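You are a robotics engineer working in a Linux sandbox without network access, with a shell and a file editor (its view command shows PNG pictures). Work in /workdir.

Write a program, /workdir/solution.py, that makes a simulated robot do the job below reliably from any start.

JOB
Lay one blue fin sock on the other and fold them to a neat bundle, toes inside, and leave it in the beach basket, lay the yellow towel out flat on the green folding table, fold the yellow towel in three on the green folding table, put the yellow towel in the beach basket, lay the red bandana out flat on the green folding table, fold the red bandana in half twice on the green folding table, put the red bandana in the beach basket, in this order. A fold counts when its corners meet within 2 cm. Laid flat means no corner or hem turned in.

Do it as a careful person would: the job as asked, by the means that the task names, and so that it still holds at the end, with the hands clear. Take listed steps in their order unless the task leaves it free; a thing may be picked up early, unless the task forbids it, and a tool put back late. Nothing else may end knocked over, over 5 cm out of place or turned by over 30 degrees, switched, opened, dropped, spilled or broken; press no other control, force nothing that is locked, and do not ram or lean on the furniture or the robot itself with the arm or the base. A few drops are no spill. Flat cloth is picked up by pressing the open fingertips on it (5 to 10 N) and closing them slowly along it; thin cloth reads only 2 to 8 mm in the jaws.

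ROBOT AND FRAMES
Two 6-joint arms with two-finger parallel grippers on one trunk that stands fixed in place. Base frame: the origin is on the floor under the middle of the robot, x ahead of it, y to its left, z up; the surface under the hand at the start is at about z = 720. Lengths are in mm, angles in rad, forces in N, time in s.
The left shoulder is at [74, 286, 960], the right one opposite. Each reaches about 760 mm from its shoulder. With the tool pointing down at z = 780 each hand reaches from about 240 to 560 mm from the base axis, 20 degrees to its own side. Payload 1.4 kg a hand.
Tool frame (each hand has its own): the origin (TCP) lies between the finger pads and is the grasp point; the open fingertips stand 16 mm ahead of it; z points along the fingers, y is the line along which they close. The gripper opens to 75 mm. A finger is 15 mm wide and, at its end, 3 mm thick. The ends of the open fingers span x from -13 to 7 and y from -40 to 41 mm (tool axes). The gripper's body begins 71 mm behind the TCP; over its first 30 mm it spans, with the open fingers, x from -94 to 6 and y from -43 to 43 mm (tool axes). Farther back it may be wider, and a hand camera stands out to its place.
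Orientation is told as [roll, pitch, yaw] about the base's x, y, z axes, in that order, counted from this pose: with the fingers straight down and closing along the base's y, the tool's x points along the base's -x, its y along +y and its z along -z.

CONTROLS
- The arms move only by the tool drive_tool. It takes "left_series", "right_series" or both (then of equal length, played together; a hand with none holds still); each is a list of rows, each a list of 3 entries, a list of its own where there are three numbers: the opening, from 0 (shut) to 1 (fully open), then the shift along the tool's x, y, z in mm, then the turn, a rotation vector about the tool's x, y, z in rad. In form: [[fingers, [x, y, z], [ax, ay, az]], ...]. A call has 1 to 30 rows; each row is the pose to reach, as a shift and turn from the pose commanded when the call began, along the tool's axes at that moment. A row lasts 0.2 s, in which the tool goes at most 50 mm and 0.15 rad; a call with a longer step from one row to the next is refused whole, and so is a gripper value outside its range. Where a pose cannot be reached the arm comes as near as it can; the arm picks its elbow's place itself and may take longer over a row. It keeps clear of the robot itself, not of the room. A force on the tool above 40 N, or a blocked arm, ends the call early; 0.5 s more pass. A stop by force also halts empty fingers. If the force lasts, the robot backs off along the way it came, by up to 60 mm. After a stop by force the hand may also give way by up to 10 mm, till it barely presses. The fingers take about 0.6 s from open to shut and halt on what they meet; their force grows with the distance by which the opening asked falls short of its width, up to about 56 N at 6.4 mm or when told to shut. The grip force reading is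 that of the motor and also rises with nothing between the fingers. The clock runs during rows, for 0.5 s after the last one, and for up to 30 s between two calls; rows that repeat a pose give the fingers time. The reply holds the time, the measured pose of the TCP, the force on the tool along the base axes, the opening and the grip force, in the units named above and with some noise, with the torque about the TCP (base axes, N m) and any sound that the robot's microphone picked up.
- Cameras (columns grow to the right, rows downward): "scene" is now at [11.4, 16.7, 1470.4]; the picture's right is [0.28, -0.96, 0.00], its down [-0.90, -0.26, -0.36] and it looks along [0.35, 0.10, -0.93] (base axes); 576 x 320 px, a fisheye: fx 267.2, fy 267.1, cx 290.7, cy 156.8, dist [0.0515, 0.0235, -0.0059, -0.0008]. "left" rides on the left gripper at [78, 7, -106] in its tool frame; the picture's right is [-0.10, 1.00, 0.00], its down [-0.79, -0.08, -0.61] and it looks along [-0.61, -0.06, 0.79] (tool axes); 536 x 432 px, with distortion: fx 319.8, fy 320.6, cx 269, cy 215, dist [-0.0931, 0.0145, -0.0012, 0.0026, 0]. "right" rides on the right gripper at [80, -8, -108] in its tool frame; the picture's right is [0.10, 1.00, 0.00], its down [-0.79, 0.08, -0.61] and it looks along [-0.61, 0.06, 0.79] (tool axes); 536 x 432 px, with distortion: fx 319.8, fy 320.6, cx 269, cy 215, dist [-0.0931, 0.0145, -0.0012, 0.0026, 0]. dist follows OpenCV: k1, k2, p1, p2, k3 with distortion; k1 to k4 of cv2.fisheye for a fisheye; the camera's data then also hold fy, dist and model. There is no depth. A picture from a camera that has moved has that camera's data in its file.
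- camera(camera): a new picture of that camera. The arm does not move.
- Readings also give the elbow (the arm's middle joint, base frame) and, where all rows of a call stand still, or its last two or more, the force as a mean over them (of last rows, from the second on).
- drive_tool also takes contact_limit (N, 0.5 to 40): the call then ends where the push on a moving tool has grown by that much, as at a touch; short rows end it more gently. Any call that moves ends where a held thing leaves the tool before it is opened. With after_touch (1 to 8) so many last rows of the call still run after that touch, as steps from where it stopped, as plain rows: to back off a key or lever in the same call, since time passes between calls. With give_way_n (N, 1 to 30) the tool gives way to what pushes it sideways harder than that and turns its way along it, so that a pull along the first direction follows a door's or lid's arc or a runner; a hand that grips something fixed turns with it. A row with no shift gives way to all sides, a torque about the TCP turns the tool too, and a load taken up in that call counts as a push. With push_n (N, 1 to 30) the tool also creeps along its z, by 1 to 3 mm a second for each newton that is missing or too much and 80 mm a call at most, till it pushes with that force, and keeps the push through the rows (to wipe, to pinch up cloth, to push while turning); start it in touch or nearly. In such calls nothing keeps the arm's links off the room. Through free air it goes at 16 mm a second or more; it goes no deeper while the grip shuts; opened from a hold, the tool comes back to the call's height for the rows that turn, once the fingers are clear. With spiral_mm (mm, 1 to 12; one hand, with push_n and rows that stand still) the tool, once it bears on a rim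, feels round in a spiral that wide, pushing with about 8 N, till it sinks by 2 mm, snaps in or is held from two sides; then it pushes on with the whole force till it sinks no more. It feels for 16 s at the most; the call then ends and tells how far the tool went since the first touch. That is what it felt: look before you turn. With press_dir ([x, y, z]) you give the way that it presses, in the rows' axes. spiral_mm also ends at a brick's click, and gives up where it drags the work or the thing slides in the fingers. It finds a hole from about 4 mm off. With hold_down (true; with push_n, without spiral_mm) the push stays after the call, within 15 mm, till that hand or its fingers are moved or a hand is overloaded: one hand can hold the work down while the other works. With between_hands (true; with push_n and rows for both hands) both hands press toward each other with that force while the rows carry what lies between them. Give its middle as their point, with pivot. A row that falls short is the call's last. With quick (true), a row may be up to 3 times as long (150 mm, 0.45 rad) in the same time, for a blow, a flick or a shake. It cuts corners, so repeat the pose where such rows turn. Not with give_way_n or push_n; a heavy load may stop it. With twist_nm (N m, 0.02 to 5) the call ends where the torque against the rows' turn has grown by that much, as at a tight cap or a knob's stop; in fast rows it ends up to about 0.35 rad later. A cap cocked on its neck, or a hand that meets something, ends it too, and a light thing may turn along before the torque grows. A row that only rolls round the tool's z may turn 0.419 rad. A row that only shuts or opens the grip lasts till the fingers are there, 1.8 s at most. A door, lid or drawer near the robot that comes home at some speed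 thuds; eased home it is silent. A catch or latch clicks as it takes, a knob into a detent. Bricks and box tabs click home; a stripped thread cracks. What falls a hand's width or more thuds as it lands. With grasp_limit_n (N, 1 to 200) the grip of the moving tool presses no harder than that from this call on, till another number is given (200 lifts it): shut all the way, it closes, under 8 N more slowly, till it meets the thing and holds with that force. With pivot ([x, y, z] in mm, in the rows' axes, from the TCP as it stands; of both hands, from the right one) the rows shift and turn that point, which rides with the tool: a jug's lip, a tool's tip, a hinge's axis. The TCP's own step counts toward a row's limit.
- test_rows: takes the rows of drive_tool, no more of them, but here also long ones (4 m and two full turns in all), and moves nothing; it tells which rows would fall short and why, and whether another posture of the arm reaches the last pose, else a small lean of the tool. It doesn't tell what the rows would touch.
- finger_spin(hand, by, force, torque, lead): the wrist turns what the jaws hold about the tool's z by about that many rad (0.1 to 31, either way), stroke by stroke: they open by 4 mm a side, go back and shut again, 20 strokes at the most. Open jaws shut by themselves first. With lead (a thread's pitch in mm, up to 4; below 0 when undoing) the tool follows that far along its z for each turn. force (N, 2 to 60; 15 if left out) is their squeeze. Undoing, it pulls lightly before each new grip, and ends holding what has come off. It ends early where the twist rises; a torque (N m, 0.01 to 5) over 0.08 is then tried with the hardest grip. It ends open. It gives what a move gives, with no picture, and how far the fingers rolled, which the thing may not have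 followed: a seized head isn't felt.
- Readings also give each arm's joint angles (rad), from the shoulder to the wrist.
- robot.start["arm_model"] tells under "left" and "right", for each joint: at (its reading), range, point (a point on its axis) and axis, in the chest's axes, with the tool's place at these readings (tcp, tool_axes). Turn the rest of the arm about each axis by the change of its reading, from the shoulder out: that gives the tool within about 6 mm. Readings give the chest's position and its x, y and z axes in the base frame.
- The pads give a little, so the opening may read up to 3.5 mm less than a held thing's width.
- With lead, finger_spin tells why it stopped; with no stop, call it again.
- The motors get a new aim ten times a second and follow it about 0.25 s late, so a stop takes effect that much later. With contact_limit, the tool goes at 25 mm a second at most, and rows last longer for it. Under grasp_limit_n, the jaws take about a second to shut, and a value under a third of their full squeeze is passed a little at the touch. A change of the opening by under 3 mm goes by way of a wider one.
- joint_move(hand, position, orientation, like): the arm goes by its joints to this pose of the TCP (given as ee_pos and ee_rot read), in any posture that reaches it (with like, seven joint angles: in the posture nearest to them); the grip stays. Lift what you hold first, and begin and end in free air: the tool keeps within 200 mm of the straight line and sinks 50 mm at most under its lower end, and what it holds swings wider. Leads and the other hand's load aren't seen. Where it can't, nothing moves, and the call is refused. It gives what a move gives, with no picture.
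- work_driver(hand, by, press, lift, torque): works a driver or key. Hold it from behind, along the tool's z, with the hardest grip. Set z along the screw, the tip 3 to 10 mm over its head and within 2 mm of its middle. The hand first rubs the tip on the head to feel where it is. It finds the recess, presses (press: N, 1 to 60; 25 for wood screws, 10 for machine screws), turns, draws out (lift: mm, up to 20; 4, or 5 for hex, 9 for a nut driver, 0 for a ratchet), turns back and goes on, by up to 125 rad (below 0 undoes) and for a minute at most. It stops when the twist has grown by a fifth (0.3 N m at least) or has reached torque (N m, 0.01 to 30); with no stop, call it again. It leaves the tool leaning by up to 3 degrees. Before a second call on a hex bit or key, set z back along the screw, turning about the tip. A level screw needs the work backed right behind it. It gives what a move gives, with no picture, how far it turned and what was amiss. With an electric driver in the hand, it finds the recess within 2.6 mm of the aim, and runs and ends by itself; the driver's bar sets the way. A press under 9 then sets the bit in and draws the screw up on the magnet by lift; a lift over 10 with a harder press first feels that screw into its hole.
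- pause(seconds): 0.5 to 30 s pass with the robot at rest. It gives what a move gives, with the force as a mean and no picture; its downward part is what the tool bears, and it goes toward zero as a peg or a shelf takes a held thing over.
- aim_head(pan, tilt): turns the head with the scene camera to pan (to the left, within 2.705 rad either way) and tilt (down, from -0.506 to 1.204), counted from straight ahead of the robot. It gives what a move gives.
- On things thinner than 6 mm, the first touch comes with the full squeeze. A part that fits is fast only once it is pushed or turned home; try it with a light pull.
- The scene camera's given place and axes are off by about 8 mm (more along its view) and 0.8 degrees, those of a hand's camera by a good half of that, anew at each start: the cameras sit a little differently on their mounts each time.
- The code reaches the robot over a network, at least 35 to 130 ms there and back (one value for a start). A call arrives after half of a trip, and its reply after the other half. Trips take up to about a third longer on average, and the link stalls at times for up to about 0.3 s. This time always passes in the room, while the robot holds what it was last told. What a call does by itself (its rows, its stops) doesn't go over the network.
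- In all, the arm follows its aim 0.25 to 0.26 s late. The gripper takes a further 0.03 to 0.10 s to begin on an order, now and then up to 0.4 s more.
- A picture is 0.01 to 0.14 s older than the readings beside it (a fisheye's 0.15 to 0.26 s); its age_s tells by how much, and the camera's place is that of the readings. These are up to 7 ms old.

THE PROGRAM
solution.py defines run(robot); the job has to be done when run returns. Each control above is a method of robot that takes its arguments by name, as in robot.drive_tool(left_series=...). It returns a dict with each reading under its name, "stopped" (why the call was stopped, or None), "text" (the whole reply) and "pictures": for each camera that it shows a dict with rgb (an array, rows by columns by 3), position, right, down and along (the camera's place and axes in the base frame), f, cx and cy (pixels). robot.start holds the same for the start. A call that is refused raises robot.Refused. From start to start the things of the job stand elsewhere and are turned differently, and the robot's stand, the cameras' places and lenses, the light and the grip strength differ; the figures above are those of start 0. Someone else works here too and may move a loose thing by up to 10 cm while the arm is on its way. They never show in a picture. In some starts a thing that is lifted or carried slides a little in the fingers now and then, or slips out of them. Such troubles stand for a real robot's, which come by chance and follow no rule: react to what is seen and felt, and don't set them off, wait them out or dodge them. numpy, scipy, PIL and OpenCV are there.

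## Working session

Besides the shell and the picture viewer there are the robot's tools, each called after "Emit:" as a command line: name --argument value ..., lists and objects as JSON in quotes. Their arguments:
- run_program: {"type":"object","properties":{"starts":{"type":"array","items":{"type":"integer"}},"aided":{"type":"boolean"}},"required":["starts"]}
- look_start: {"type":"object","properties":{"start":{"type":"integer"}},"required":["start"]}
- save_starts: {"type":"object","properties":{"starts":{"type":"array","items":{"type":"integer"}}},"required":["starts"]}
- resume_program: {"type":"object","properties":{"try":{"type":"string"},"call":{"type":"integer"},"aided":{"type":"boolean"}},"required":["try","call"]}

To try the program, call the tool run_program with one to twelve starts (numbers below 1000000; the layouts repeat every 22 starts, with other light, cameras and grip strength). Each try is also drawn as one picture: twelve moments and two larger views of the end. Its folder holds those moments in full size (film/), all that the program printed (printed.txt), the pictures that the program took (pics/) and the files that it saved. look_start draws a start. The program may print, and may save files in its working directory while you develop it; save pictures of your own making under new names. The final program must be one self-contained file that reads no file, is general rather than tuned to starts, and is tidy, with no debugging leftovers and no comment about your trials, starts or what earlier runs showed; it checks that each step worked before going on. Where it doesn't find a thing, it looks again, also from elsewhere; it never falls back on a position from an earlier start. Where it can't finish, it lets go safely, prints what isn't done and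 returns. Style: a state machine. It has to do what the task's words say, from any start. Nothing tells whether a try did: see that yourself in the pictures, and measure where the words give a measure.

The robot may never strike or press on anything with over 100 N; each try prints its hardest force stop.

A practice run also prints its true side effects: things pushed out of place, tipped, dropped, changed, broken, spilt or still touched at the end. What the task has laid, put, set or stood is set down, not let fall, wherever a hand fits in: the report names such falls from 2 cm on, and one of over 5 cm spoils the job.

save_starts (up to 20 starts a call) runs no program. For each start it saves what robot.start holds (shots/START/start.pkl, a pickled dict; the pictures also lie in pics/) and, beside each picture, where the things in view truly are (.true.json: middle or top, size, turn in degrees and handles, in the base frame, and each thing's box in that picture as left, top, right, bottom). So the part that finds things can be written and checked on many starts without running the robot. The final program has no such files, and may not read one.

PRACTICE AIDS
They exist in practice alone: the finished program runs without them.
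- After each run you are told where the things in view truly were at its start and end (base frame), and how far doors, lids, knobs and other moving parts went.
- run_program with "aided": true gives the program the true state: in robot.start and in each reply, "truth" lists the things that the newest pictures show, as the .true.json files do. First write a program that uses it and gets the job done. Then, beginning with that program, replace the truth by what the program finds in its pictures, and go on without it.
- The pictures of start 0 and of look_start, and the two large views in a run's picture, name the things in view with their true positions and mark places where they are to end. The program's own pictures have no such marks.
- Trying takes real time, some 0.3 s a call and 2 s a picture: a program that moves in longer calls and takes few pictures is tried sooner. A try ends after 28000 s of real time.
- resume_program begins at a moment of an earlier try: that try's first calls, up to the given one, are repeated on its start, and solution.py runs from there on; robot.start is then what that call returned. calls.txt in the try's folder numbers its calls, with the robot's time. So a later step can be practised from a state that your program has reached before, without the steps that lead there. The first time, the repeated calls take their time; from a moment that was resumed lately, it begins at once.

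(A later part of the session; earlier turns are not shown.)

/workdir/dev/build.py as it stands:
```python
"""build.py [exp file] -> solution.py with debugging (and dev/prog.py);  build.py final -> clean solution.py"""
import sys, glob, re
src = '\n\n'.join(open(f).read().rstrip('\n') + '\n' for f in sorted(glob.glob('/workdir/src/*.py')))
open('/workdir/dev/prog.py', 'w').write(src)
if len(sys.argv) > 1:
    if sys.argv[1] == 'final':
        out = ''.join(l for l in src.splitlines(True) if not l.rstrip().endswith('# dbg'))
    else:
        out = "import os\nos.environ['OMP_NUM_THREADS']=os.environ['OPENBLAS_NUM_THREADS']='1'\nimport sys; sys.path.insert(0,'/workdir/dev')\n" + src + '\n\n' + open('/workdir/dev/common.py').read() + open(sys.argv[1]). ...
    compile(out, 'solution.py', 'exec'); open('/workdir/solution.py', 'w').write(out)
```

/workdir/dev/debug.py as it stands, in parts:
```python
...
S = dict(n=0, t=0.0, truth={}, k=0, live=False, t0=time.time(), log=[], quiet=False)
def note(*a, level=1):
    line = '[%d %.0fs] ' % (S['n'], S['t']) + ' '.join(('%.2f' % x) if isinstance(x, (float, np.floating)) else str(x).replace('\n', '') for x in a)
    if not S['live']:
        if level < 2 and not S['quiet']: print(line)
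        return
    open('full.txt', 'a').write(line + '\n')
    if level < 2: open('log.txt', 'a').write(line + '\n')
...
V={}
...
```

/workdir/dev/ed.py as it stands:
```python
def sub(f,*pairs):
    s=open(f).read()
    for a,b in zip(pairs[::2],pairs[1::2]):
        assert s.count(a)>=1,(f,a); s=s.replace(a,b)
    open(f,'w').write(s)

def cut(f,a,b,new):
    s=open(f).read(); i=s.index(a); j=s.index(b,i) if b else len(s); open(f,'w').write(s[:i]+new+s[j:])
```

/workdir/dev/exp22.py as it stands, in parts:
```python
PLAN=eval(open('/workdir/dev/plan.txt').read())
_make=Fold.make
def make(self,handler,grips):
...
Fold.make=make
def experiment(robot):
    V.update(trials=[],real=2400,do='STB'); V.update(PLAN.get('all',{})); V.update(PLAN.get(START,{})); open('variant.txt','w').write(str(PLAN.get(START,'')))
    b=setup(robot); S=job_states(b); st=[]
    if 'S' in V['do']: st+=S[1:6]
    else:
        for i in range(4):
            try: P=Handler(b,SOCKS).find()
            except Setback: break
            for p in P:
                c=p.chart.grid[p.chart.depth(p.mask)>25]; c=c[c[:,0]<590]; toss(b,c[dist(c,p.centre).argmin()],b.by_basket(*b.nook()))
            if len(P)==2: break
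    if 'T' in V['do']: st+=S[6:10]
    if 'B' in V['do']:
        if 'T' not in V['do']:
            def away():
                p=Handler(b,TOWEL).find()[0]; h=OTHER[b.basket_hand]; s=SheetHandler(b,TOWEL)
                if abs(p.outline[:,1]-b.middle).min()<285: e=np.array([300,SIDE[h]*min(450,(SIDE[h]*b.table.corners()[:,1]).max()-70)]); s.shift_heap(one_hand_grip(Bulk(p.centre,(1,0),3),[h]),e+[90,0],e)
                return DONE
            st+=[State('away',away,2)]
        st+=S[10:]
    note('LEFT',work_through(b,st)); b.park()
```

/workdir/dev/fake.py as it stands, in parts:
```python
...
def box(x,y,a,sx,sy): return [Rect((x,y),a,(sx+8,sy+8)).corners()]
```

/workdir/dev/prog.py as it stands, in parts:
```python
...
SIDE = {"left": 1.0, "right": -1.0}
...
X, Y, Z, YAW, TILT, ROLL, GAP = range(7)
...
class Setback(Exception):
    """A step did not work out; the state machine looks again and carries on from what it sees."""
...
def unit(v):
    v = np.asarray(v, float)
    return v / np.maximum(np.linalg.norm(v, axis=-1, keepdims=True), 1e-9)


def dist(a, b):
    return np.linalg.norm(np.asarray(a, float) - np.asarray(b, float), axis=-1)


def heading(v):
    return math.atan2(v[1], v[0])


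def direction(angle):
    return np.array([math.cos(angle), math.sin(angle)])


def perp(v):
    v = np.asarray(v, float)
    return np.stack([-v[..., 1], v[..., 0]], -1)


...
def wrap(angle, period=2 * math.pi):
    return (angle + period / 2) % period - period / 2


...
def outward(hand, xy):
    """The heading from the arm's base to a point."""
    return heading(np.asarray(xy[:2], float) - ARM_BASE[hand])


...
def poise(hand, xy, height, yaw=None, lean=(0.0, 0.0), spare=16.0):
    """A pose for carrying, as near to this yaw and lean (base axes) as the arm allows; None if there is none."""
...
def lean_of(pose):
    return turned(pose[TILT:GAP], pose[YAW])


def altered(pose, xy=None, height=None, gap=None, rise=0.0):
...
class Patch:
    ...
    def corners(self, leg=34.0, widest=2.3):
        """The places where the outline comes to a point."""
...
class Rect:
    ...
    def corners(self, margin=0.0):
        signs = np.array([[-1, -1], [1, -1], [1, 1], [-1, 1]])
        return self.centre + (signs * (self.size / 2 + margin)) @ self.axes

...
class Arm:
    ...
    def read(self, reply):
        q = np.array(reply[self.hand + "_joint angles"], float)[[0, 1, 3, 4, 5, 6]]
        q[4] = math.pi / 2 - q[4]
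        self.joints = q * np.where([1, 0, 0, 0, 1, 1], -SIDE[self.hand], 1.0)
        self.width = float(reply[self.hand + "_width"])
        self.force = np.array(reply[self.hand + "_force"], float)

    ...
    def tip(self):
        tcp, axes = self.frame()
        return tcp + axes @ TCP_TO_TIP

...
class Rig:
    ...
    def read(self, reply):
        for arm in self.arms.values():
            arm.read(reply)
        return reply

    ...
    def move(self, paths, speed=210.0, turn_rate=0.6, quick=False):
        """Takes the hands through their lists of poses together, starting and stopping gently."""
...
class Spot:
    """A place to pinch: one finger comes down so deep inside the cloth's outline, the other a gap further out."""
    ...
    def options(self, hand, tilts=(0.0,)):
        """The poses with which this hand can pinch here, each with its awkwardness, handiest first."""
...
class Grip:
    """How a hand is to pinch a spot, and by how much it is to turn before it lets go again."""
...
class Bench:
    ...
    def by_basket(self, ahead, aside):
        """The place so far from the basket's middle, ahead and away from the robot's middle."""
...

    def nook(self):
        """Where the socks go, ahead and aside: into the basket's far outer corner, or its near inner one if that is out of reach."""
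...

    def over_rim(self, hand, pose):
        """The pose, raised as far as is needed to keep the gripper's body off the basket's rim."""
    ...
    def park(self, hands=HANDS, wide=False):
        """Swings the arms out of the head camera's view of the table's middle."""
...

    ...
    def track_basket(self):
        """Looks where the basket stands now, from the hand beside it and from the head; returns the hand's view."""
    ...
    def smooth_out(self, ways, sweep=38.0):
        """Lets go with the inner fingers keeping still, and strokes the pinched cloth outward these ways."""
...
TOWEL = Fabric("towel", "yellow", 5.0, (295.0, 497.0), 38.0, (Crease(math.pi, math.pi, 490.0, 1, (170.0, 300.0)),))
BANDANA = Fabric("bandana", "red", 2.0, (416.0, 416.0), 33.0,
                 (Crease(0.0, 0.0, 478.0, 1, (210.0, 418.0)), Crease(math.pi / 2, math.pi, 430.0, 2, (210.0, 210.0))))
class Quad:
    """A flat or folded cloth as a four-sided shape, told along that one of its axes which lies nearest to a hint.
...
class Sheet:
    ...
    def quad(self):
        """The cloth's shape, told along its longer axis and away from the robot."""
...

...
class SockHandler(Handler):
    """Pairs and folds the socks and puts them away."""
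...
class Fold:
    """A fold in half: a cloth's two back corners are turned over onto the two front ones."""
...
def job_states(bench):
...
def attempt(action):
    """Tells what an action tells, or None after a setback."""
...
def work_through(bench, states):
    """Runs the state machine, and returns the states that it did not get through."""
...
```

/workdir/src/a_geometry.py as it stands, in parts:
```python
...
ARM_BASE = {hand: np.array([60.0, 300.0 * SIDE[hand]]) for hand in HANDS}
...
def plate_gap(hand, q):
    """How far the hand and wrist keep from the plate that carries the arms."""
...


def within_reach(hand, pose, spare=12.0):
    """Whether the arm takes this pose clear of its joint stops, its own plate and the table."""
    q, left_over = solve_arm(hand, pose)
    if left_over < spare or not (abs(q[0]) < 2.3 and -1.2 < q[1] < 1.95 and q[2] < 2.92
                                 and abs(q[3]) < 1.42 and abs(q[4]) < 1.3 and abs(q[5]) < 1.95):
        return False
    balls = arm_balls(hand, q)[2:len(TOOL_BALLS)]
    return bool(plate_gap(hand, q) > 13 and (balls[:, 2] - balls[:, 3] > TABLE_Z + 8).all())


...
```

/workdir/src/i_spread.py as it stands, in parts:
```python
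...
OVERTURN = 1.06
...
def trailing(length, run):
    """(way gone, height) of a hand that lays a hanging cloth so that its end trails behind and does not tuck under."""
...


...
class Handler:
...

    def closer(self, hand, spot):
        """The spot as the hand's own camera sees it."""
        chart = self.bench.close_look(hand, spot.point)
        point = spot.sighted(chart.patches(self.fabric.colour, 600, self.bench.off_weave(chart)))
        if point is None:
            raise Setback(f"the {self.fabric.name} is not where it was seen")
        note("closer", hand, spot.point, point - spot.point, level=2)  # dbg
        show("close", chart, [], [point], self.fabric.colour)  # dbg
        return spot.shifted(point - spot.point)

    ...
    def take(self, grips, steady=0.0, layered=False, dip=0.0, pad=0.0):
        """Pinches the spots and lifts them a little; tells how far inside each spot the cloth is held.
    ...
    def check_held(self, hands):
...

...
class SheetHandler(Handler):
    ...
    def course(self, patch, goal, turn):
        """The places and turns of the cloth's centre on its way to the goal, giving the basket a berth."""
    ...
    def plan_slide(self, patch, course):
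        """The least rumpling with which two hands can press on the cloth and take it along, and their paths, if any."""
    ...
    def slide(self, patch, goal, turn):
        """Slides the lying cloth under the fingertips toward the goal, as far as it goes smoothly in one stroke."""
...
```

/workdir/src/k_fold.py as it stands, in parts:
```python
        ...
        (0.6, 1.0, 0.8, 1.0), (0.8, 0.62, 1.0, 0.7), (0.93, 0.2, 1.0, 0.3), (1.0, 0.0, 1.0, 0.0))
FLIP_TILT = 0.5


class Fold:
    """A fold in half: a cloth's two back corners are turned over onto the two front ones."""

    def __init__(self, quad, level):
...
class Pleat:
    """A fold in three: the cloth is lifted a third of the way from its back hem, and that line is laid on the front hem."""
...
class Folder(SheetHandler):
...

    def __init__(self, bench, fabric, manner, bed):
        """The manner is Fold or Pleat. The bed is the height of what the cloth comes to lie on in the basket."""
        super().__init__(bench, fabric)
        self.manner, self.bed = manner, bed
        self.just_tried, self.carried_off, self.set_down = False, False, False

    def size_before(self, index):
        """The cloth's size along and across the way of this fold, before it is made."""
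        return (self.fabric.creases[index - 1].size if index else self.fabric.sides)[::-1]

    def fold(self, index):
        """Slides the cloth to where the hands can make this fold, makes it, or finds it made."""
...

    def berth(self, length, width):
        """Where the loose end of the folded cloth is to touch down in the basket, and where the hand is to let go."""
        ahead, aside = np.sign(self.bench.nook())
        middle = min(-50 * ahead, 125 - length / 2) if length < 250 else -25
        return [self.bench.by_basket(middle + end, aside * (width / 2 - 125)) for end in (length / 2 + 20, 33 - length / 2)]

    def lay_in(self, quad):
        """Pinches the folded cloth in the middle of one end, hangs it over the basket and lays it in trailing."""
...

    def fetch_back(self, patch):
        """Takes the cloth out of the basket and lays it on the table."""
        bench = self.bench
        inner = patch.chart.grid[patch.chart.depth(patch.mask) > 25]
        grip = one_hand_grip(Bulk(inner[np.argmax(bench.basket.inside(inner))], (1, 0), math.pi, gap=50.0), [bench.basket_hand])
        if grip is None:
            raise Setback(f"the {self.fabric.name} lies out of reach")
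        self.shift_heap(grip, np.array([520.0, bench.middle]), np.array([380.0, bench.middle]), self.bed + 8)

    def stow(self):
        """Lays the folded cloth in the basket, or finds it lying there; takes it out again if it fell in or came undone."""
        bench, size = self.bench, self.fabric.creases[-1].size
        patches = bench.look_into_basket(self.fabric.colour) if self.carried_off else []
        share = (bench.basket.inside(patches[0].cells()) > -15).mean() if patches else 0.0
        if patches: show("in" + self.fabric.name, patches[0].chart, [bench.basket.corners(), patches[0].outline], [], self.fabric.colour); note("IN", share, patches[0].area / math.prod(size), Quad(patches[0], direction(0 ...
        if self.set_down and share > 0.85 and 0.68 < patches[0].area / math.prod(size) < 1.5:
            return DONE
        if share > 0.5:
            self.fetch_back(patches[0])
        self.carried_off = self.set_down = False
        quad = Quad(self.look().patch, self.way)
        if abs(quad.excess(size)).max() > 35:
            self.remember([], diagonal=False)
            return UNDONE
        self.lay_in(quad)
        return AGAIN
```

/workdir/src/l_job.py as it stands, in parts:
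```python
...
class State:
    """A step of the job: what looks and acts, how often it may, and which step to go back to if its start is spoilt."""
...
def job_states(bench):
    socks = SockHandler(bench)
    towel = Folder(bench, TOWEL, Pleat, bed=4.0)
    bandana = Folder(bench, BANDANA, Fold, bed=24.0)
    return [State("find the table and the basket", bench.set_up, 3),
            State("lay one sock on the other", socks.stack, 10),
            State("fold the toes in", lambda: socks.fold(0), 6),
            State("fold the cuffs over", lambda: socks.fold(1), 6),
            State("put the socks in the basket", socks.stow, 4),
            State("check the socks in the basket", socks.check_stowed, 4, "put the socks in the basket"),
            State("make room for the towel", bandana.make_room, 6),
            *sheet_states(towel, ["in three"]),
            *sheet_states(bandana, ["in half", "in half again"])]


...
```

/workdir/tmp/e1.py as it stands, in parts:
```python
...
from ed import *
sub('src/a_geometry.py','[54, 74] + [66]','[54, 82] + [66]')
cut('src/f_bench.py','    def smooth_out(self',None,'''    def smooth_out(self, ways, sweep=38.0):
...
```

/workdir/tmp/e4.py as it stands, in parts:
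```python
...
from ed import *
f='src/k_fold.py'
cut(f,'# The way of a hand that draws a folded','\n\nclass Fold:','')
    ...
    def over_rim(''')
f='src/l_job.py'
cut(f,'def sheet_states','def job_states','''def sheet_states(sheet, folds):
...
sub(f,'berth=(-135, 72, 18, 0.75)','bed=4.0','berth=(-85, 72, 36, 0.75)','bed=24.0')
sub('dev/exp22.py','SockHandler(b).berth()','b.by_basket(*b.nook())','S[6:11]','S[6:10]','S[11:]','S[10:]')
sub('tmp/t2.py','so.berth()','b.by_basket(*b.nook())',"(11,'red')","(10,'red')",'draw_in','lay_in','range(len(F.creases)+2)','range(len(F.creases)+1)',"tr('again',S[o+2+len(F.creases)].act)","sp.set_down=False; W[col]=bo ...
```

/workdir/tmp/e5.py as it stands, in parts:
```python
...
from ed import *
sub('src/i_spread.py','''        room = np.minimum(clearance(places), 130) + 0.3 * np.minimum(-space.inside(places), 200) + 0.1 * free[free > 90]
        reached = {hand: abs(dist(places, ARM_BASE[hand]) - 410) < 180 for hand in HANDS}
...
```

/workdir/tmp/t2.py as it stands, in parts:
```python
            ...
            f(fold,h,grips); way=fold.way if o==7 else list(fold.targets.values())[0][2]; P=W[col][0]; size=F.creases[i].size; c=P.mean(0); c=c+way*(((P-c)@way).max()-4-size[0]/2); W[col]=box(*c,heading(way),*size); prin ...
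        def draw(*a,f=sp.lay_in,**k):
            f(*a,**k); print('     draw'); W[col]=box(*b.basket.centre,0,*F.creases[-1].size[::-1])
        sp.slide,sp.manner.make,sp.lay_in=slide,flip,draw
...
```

View /workdir/tmp/a.png

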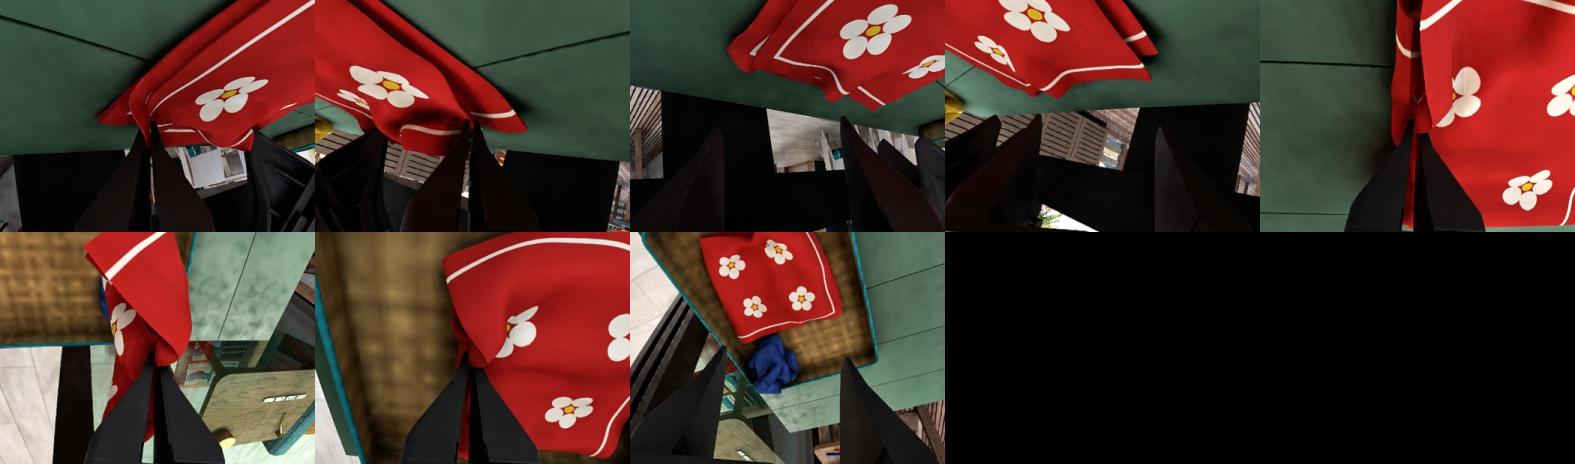

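```bash
cd /workdir && grep Traceback runs/069_start14/log.txt | cut -c300-; cat > tmp/e6.py <<'E'
import sys; sys.path.insert(0,'dev')
from ed import *
f='src/k_fold.py'
sub(f,'FLIP_TILT = 0.5\n','''FLIP_TILT = 0.5
# The way of a hand that draws a folded cloth up to the basket and into it:
# ahead of its middle, aside from it, height, and turn.
DRAW_UP = ((130, -400, 25, 0.0), (90, -290, 25, 0.0), (82, -225, 100, 0.0))
DRAW_IN = ((82, -140, 100, 0.0), (72, -50, 85, 0.17), (37, 20, 70, 0.44), (-33, 60, 48, 0.7), (-85, 72, 36, 0.75))
''')
cut(f,'    def __init__(self, bench, fabric, manner, bed)','    def size_before','''    def __init__(self, bench, fabric, manner, bed):
        """The manner is Fold or Pleat. The bed is the height of what the cloth comes to lie on in the basket."""
        super().__init__(bench, fabric)
        self.manner, self.bed = manner, bed
        self.just_tried, self.carried_off, self.set_down = False, False, False

    def carry(self, quad):
        """Takes the folded cloth into the basket, or makes it ready for that."""
        raise NotImplementedError

''')
cut(f,'    def berth(','    def fetch_back','')
sub(f,'self.lay_in(quad)','self.carry(quad)')
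s=open(f).read()+'''

class TowelHandler(Folder):
    """The towel is stiff enough to hang from one end and stay folded."""

    def __init__(self, bench):
        super().__init__(bench, TOWEL, Pleat, 4.0)

    def berth(self):
        """Where its loose end is to touch down in the basket, beside the socks, and where the hand is to let go."""
        return [self.bench.by_basket(ahead, -math.copysign(35, self.bench.nook()[1])) for ahead in (135, -145)]

    def carry(self, quad):
        bench, rig, hand = self.bench, self.rig, self.bench.basket_hand
        grips = []
        for first, second in quad.points.reshape(2, 2, 2):
            spot = Spot((first + second) / 2, perp(second - first), 42.0, 0.1, gap=56.0)
            turn = wrap(bench.basket.angle - heading(spot.inward))
            grips += [Grip(hand, spot, pose, cost + SIDE[hand] * spot.inward[1]
                           + 5 * max(0.0, abs(pose[YAW] + turn - outward(hand, bench.basket.centre)) - 1.5), turn)
                      for cost, pose in spot.options(hand)]
        grip = self.handiest(grips)
        self.take({hand: grip}, 0.5, dip=0.04)
        held, drop = rig.pose(hand), self.fabric.sides[0] - 20
        self.carried_off = True
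        lift = [poise(hand, held[:2] + share * drop * grip.spot.inward, height, held[YAW])
                for share, height in ((0.1, 0.4 * drop), (0.35, 0.8 * drop), (0.6, drop + 10), (0.6, drop + 90))]
        rig.move({hand: lift + [poise(hand, self.berth()[0], drop + 90, held[YAW] + grip.turn)]}, speed=150)
        self.check_held([hand])
        bench.track_basket()
        start, end = self.berth()
        path = [bench.over_rim(hand, poise(hand, start + along * unit(end - start), height + self.bed + 8, held[YAW] + grip.turn))
                for along, height in trailing(drop, dist(start, end))]
        note("stow", grip.spot.inward, rig.arms[hand].width, held[YAW] + grip.turn, [p[:6].round(1) for p in (path[0], path[-1])], (own("yellow") - rig.arms[hand].tip()).round())  # dbg
        rig.move({hand: path}, speed=130)
        self.check_held([hand])
        bench.smooth_out({hand: unit(end - start)}, sweep=5)
        self.set_down = True


class BandanaHandler(Folder):
    """The bandana would fall open if it hung, so it is drawn over the rim by the corner where its creases meet."""

    def __init__(self, bench):
        super().__init__(bench, BANDANA, Fold, 24.0)

    def carry(self, quad):
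        bench, patch = self.bench, quad.patch
        corner = Quad(patch, self.way, 45.0).corners[0 if bench.basket_hand == "left" else 3]
        bearing, entry = heading(corner.point - patch.centre), bench.by_basket(*DRAW_IN[0][:2])
        goal = np.array([np.clip(entry[0], 440, 520), bench.middle])
        turn = wrap(heading(entry - goal) - bearing)
        askew = abs(wrap(heading(entry - patch.centre) - bearing)) > 0.2 or patch.centre[0] < goal[0] - 80
        if askew and not self.slides and self.plan_slide(patch, self.course(patch, goal, 0.6 * OVERTURN * turn))[1]:
            self.slides += 1
            self.slide(patch, goal, turn)
        else:
            self.draw_in(corner, bearing)

    def draw_in(self, corner, bearing):
        """Pinches the corner that points toward this bearing, and draws the cloth over the rim."""
        bench, rig, hand = self.bench, self.rig, self.bench.basket_hand
        square = SIDE[hand] * math.pi / 2 + bench.basket.angle - bearing
        end_bearing = outward(hand, bench.by_basket(*DRAW_IN[-1][:2])) - square - SIDE[hand] * DRAW_IN[-1][3]
        grips = [Grip(hand, corner, pose, cost + max(0.0, abs(pose[YAW] - end_bearing) - 1.5)) for cost, pose in corner.options(hand)]
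        self.take({hand: self.handiest(grips)}, 0.5, dip=0.04)
        held = rig.pose(hand)
        self.carried_off = True

        def poses(marks):
            return [bench.over_rim(hand, poise(hand, bench.by_basket(ahead, aside), height, held[YAW] + square + SIDE[hand] * turn))
                    for ahead, aside, height, turn in marks]

        start = (held[:2] - bench.basket.centre) @ bench.basket.axes[1] * SIDE[hand]
        approach, entry = ([mark for mark in marks if mark[1] > start + 25] for marks in (DRAW_UP, DRAW_IN))
        rig.move({hand: [altered(held, height=25 if approach else 70)] + poses(approach)}, speed=100)
        self.check_held([hand])
        bench.track_basket()
        path = poses(entry)
        note("stow", square, [p[[0, 1, 2, 3]].round(1) for p in path[-2:]], dist(lean_of(path[-1]), 0))  # dbg
        rig.move({hand: path}, speed=100)
        self.check_held([hand])
        across = perp(direction(path[-1][YAW]))
        bench.smooth_out({hand: across * np.sign(across @ (path[-1][:2] - bench.basket.centre))}, sweep=10)
        self.set_down = True
'''
open(f,'w').write(s)
sub('src/i_spread.py','''    def closer(self''','''    def handiest(self, grips):
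        if not grips:
            raise Setback(f"the {self.fabric.name} lies out of reach")
        return min(grips, key=lambda grip: grip.cost)

    def closer(self''')
cut('src/l_job.py','    socks = SockHandler(bench)','    return [State("find','    socks, towel, bandana = SockHandler(bench), TowelHandler(bench), BandanaHandler(bench)\n')
sub('tmp/t2.py','sp.lay_in','sp.carry',"f(*a,**k); print('     draw'); W[col]=box(*b.basket.centre,0,*F.creases[-1].size[::-1])","f(*a,**k); print('     draw'); W[col]=box(*b.basket.centre,0,*F.creases[-1].size[::-1]) if sp.set_down else W[col]")
E
python3 tmp/e6.py; python3 dev/build.py; for l in "1 13" "0 7"; do python3 tmp/t2.py $l 2>&1 | grep -i "put the\|layout\|error\|setb" | tr '\n' '|' | sed 's/  */ /g; s/in the basket//g' & done; wait; echo; W=170 dev/ev 063 1 "SETB|STOP|TEXT"; for s in 6 20; do W=170 dev/ev 063 $s "SETB|STOP|TEXT|QUAD 0|fold 0" | head -14; done
```

```text
x(state.back) | ValueError: 'lay the bandana out flat' is not in list | 
layout 0 -18.0| put the towel  1 1s| put the towel  0 1s| again SETBACK the towel is not in view @['stow', 'look', 'find'] 1s| put the bandana  1 1s| put the bandana  1 1s| put the bandana  0 0s| again SETBACK the bandana is not in view @['stow', 'look', 'find'] 1s|layout 7 0.0| put the towel  1 1s| put the towel  0 0s| again SETBACK the towel is not in view @['stow', 'look', 'find'] 2s| put the bandana  1 1s| put the bandana  1 1s| put the bandana  0 0s| again SETBACK the bandana is not in view @['stow', 'look', 'find'] 1s|layout 1 68.0| put the towel  1 1s| put the towel  0 0s| again SETBACK the towel is not in view @['stow', 'look', 'find'] 1s| put the bandana  1 1s| put the bandana  1 1s| put the bandana  0 0s| again SETBACK the bandana is not in view @['stow', 'look', 'find']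 1s|layout 13 -25.0| put the towel  1 1s| put the towel  0 1s| again SETBACK the towel is not in view @['stow', 'look', 'find'] 1s| put the bandana  1 1s| put the bandana  1 1s| put the bandana  0 0s| again SETBACK the bandana is not in view @['stow', 'look', 'find'] 1s|
[37] STOPPED stopped in row 11 left hand: the held thing left the tool; the commanded pose is now the measured one
[58] SETBACK the right arm cannot reach [276 176 780]
[73] SETBACK the right arm cannot reach [305 227 699]
[88] SETBACK the right arm cannot reach [303 214 702]
[158] STOPPED stopped in row 11 right hand: the held thing left the tool; the commanded pose is now the measured one
[159] STOPPED stopped in row 9 left hand: the held thing left the tool; the commanded pose is now the measured one
[159] SETBACK a move fell short: stopped in row 9 left hand: the held thing left the tool; the commanded pose is now the measured one
[200] STOPPED stopped in row 3 left hand: the held thing left the tool; the commanded pose is now the measured one
[266] STOPPED stopped in row 3 right hand: the held thing left the tool; the commanded pose is now the measured one
[280] SETBACK the pinch missed the towel
[349] TEXT [left hand out of reach approached as far as the arm can: row 4 row 4: joint 3 at its end 1 is at the shoulder; short by 25.0 mm and 0.07 rad]
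[349] SETBACK a move fell short: out of reach
[452] TEXT [left hand out of reach approached as far as the arm can: row 9 row 9: the arm would meet the other arm; short by 35.0 mm and 0.017 rad]
[452] SETBACK a move fell short: out of reach
[469] TEXT [left hand out of reach approached as far as the arm can: row 9 row 9: the arm would meet the other arm; short by 27.0 mm and 0.0 rad]
[469] SETBACK a move fell short: out of reach
[497] SETBACK the towel is not where it was seen
[535] STOPPED stopped in row 4 right hand: the arm was blocked hand on something outside; the commanded pose is now the measured one
[535] SETBACK a move fell short: stopped in row 4 right hand: the arm was blocked hand on something outside; the commanded pose is now the measured one
[586] STOPPED stopped in row 11 left hand: the arm was blocked; the commanded pose is now the measured one
[633] | File "solution.py" line 709 in look_from_head | self.wait0.5 | | File "solution.py" line 614 in wait | self.readself.robot.pauseseconds=seconds | | File "/w
[150] QUAD 0 [452 10] 0.03 [417 419 415 414] [1 3 5 1] 0.46 T [[-1 413 1] [-413 413 7] [-417 4 1] [-2 -2 5]] top 7
[158] QUAD 0 [488 1] -0.01 [417 418 417 412] [1 2 4 1] 0 T [[0 413 1] [-414 413 6] [-418 5 1] [0 -2 5]] top 6
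[158] fold 0 0.29
[166] STOPPED stopped in row 6 right hand: the held thing left the tool; the commanded pose is now the measured one
[166] SETBACK a move fell short: stopped in row 6 right hand: the held thing left the tool; the commanded pose is now the measured one
[174] QUAD 0 [499 5] -0.01 [385 418 376 415] [1 3 4 13] 1.68 T [[-5 414 1] [-373 395 46] [-351 8 3] [-2 -1 5]] top 46
[182] STOPPED stopped in row 3 left hand: the held thing left the tool; the commanded pose is now the measured one
[306] QUAD 0 [460 4] -0 [416 416 418 414] [1 6 4 9] 0 T [[-416 5 9] [-5 4 9] [-1 414 1] [-401 398 1]] top 11
[306] fold 0 0.21
[324] QUAD 0 [560 7] -0.02 [206 418 213 419] [4 2 3 1] 0.87 T [[0 9 10] [-6 3 9] [1 413 1] [-4 405 18]] top 18
[461] SETBACK the pinch missed the bandana
[539] SETBACK the pinch missed the bandana
[556] shothand hand arm.joints arm.errors self.mounts[hand] | | File "solution.py" line 701 in snapshot | view = Viewself.robot.cameracamera=camera["pictures"][camer
[87] STOPPED stopped in row 3 left hand: the held thing left the tool; the commanded pose is now the measured one
[146] QUAD 0 [457 -35] 0.01 [411 412 414 408] [8 2 8 2] 0.27 T [[-3 2 1] [-13 403 13] [-414 410 1] [-407 11 16]] top 16
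[146] fold 0 0.29
[166] SETBACK the pinch missed the bandana
[171] QUAD 0 [442 -25] 0.03 [408 411 414 412] [10 2 6 2] 0 T [[-4 0 1] [-16 403 13] [-416 411 1] [-399 7 18]] top 18
[179] QUAD 0 [485 -3] 0.03 [414 418 417 412] [12 1 7 4] 0 T [[-2 3 1] [-12 408 13] [-413 412 1] [-404 11 18]] top 18
[179] fold 0 0.14
[209] QUAD 0 [597 9] -0.04 [207 419 220 417] [3 7 8 2] 2.66 T [[-18 12 1] [-60 415 12] [-9 409 9] [-5 7 1]] top 18
[347] SETBACK the pinch missed the bandana
[528] STOPPED stopped in row 3 right hand: the held thing left the tool; the commanded pose is now the measured one
[541] | File "solution.py" line 669 in play | reply = self.readself.robot.drive_tool**rows **{"quick": True} if quick else {} | | File "/workdir/dev/debug.py" line 5
```

```bash
cd /workdir && cat > tmp/e7.py <<'E'
import sys; sys.path.insert(0,'dev')
from ed import *
sub('src/a_geometry.py','''    return bool(plate_gap(hand, q) > 13 and''','''    margin = 13 + np.clip((dist(pose[:2], ARM_BASE[hand]) - 480) / 3, 0, 25)
    return bool(plate_gap(hand, q) > margin and''')
cut('dev/exp22.py','_make=Fold.make','def experiment','')
sub('dev/exp22.py',"""    note('LEFT',work_through(b,st)); b.park()""","""    note('LEFT',work_through(b,st))
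    while len(V['do'])==1:
        sp=st[-1].act.__self__; sp.set_down=False; attempt(sp.stow); S=job_states(b); st=S[6:10] if V['do']=='T' else S[10:]
        note('LEFT',work_through(b,st))
    b.park()""")
E
python3 tmp/e7.py; cat > dev/plan.txt <<'E'
{'all':dict(real=2400),13:dict(do='STB'),16:dict(do='STB'),1:dict(do='TB'),3:dict(do='TB'),
**{s:dict(do='T') for s in (10,5,12)},**{s:dict(do='B') for s in (2,6,7,20,0)}}
E
python3 dev/build.py dev/exp22.py; python3 tmp/t2.py 3 2>&1 | grep -ci "setb\|error"
```

```text
2
```

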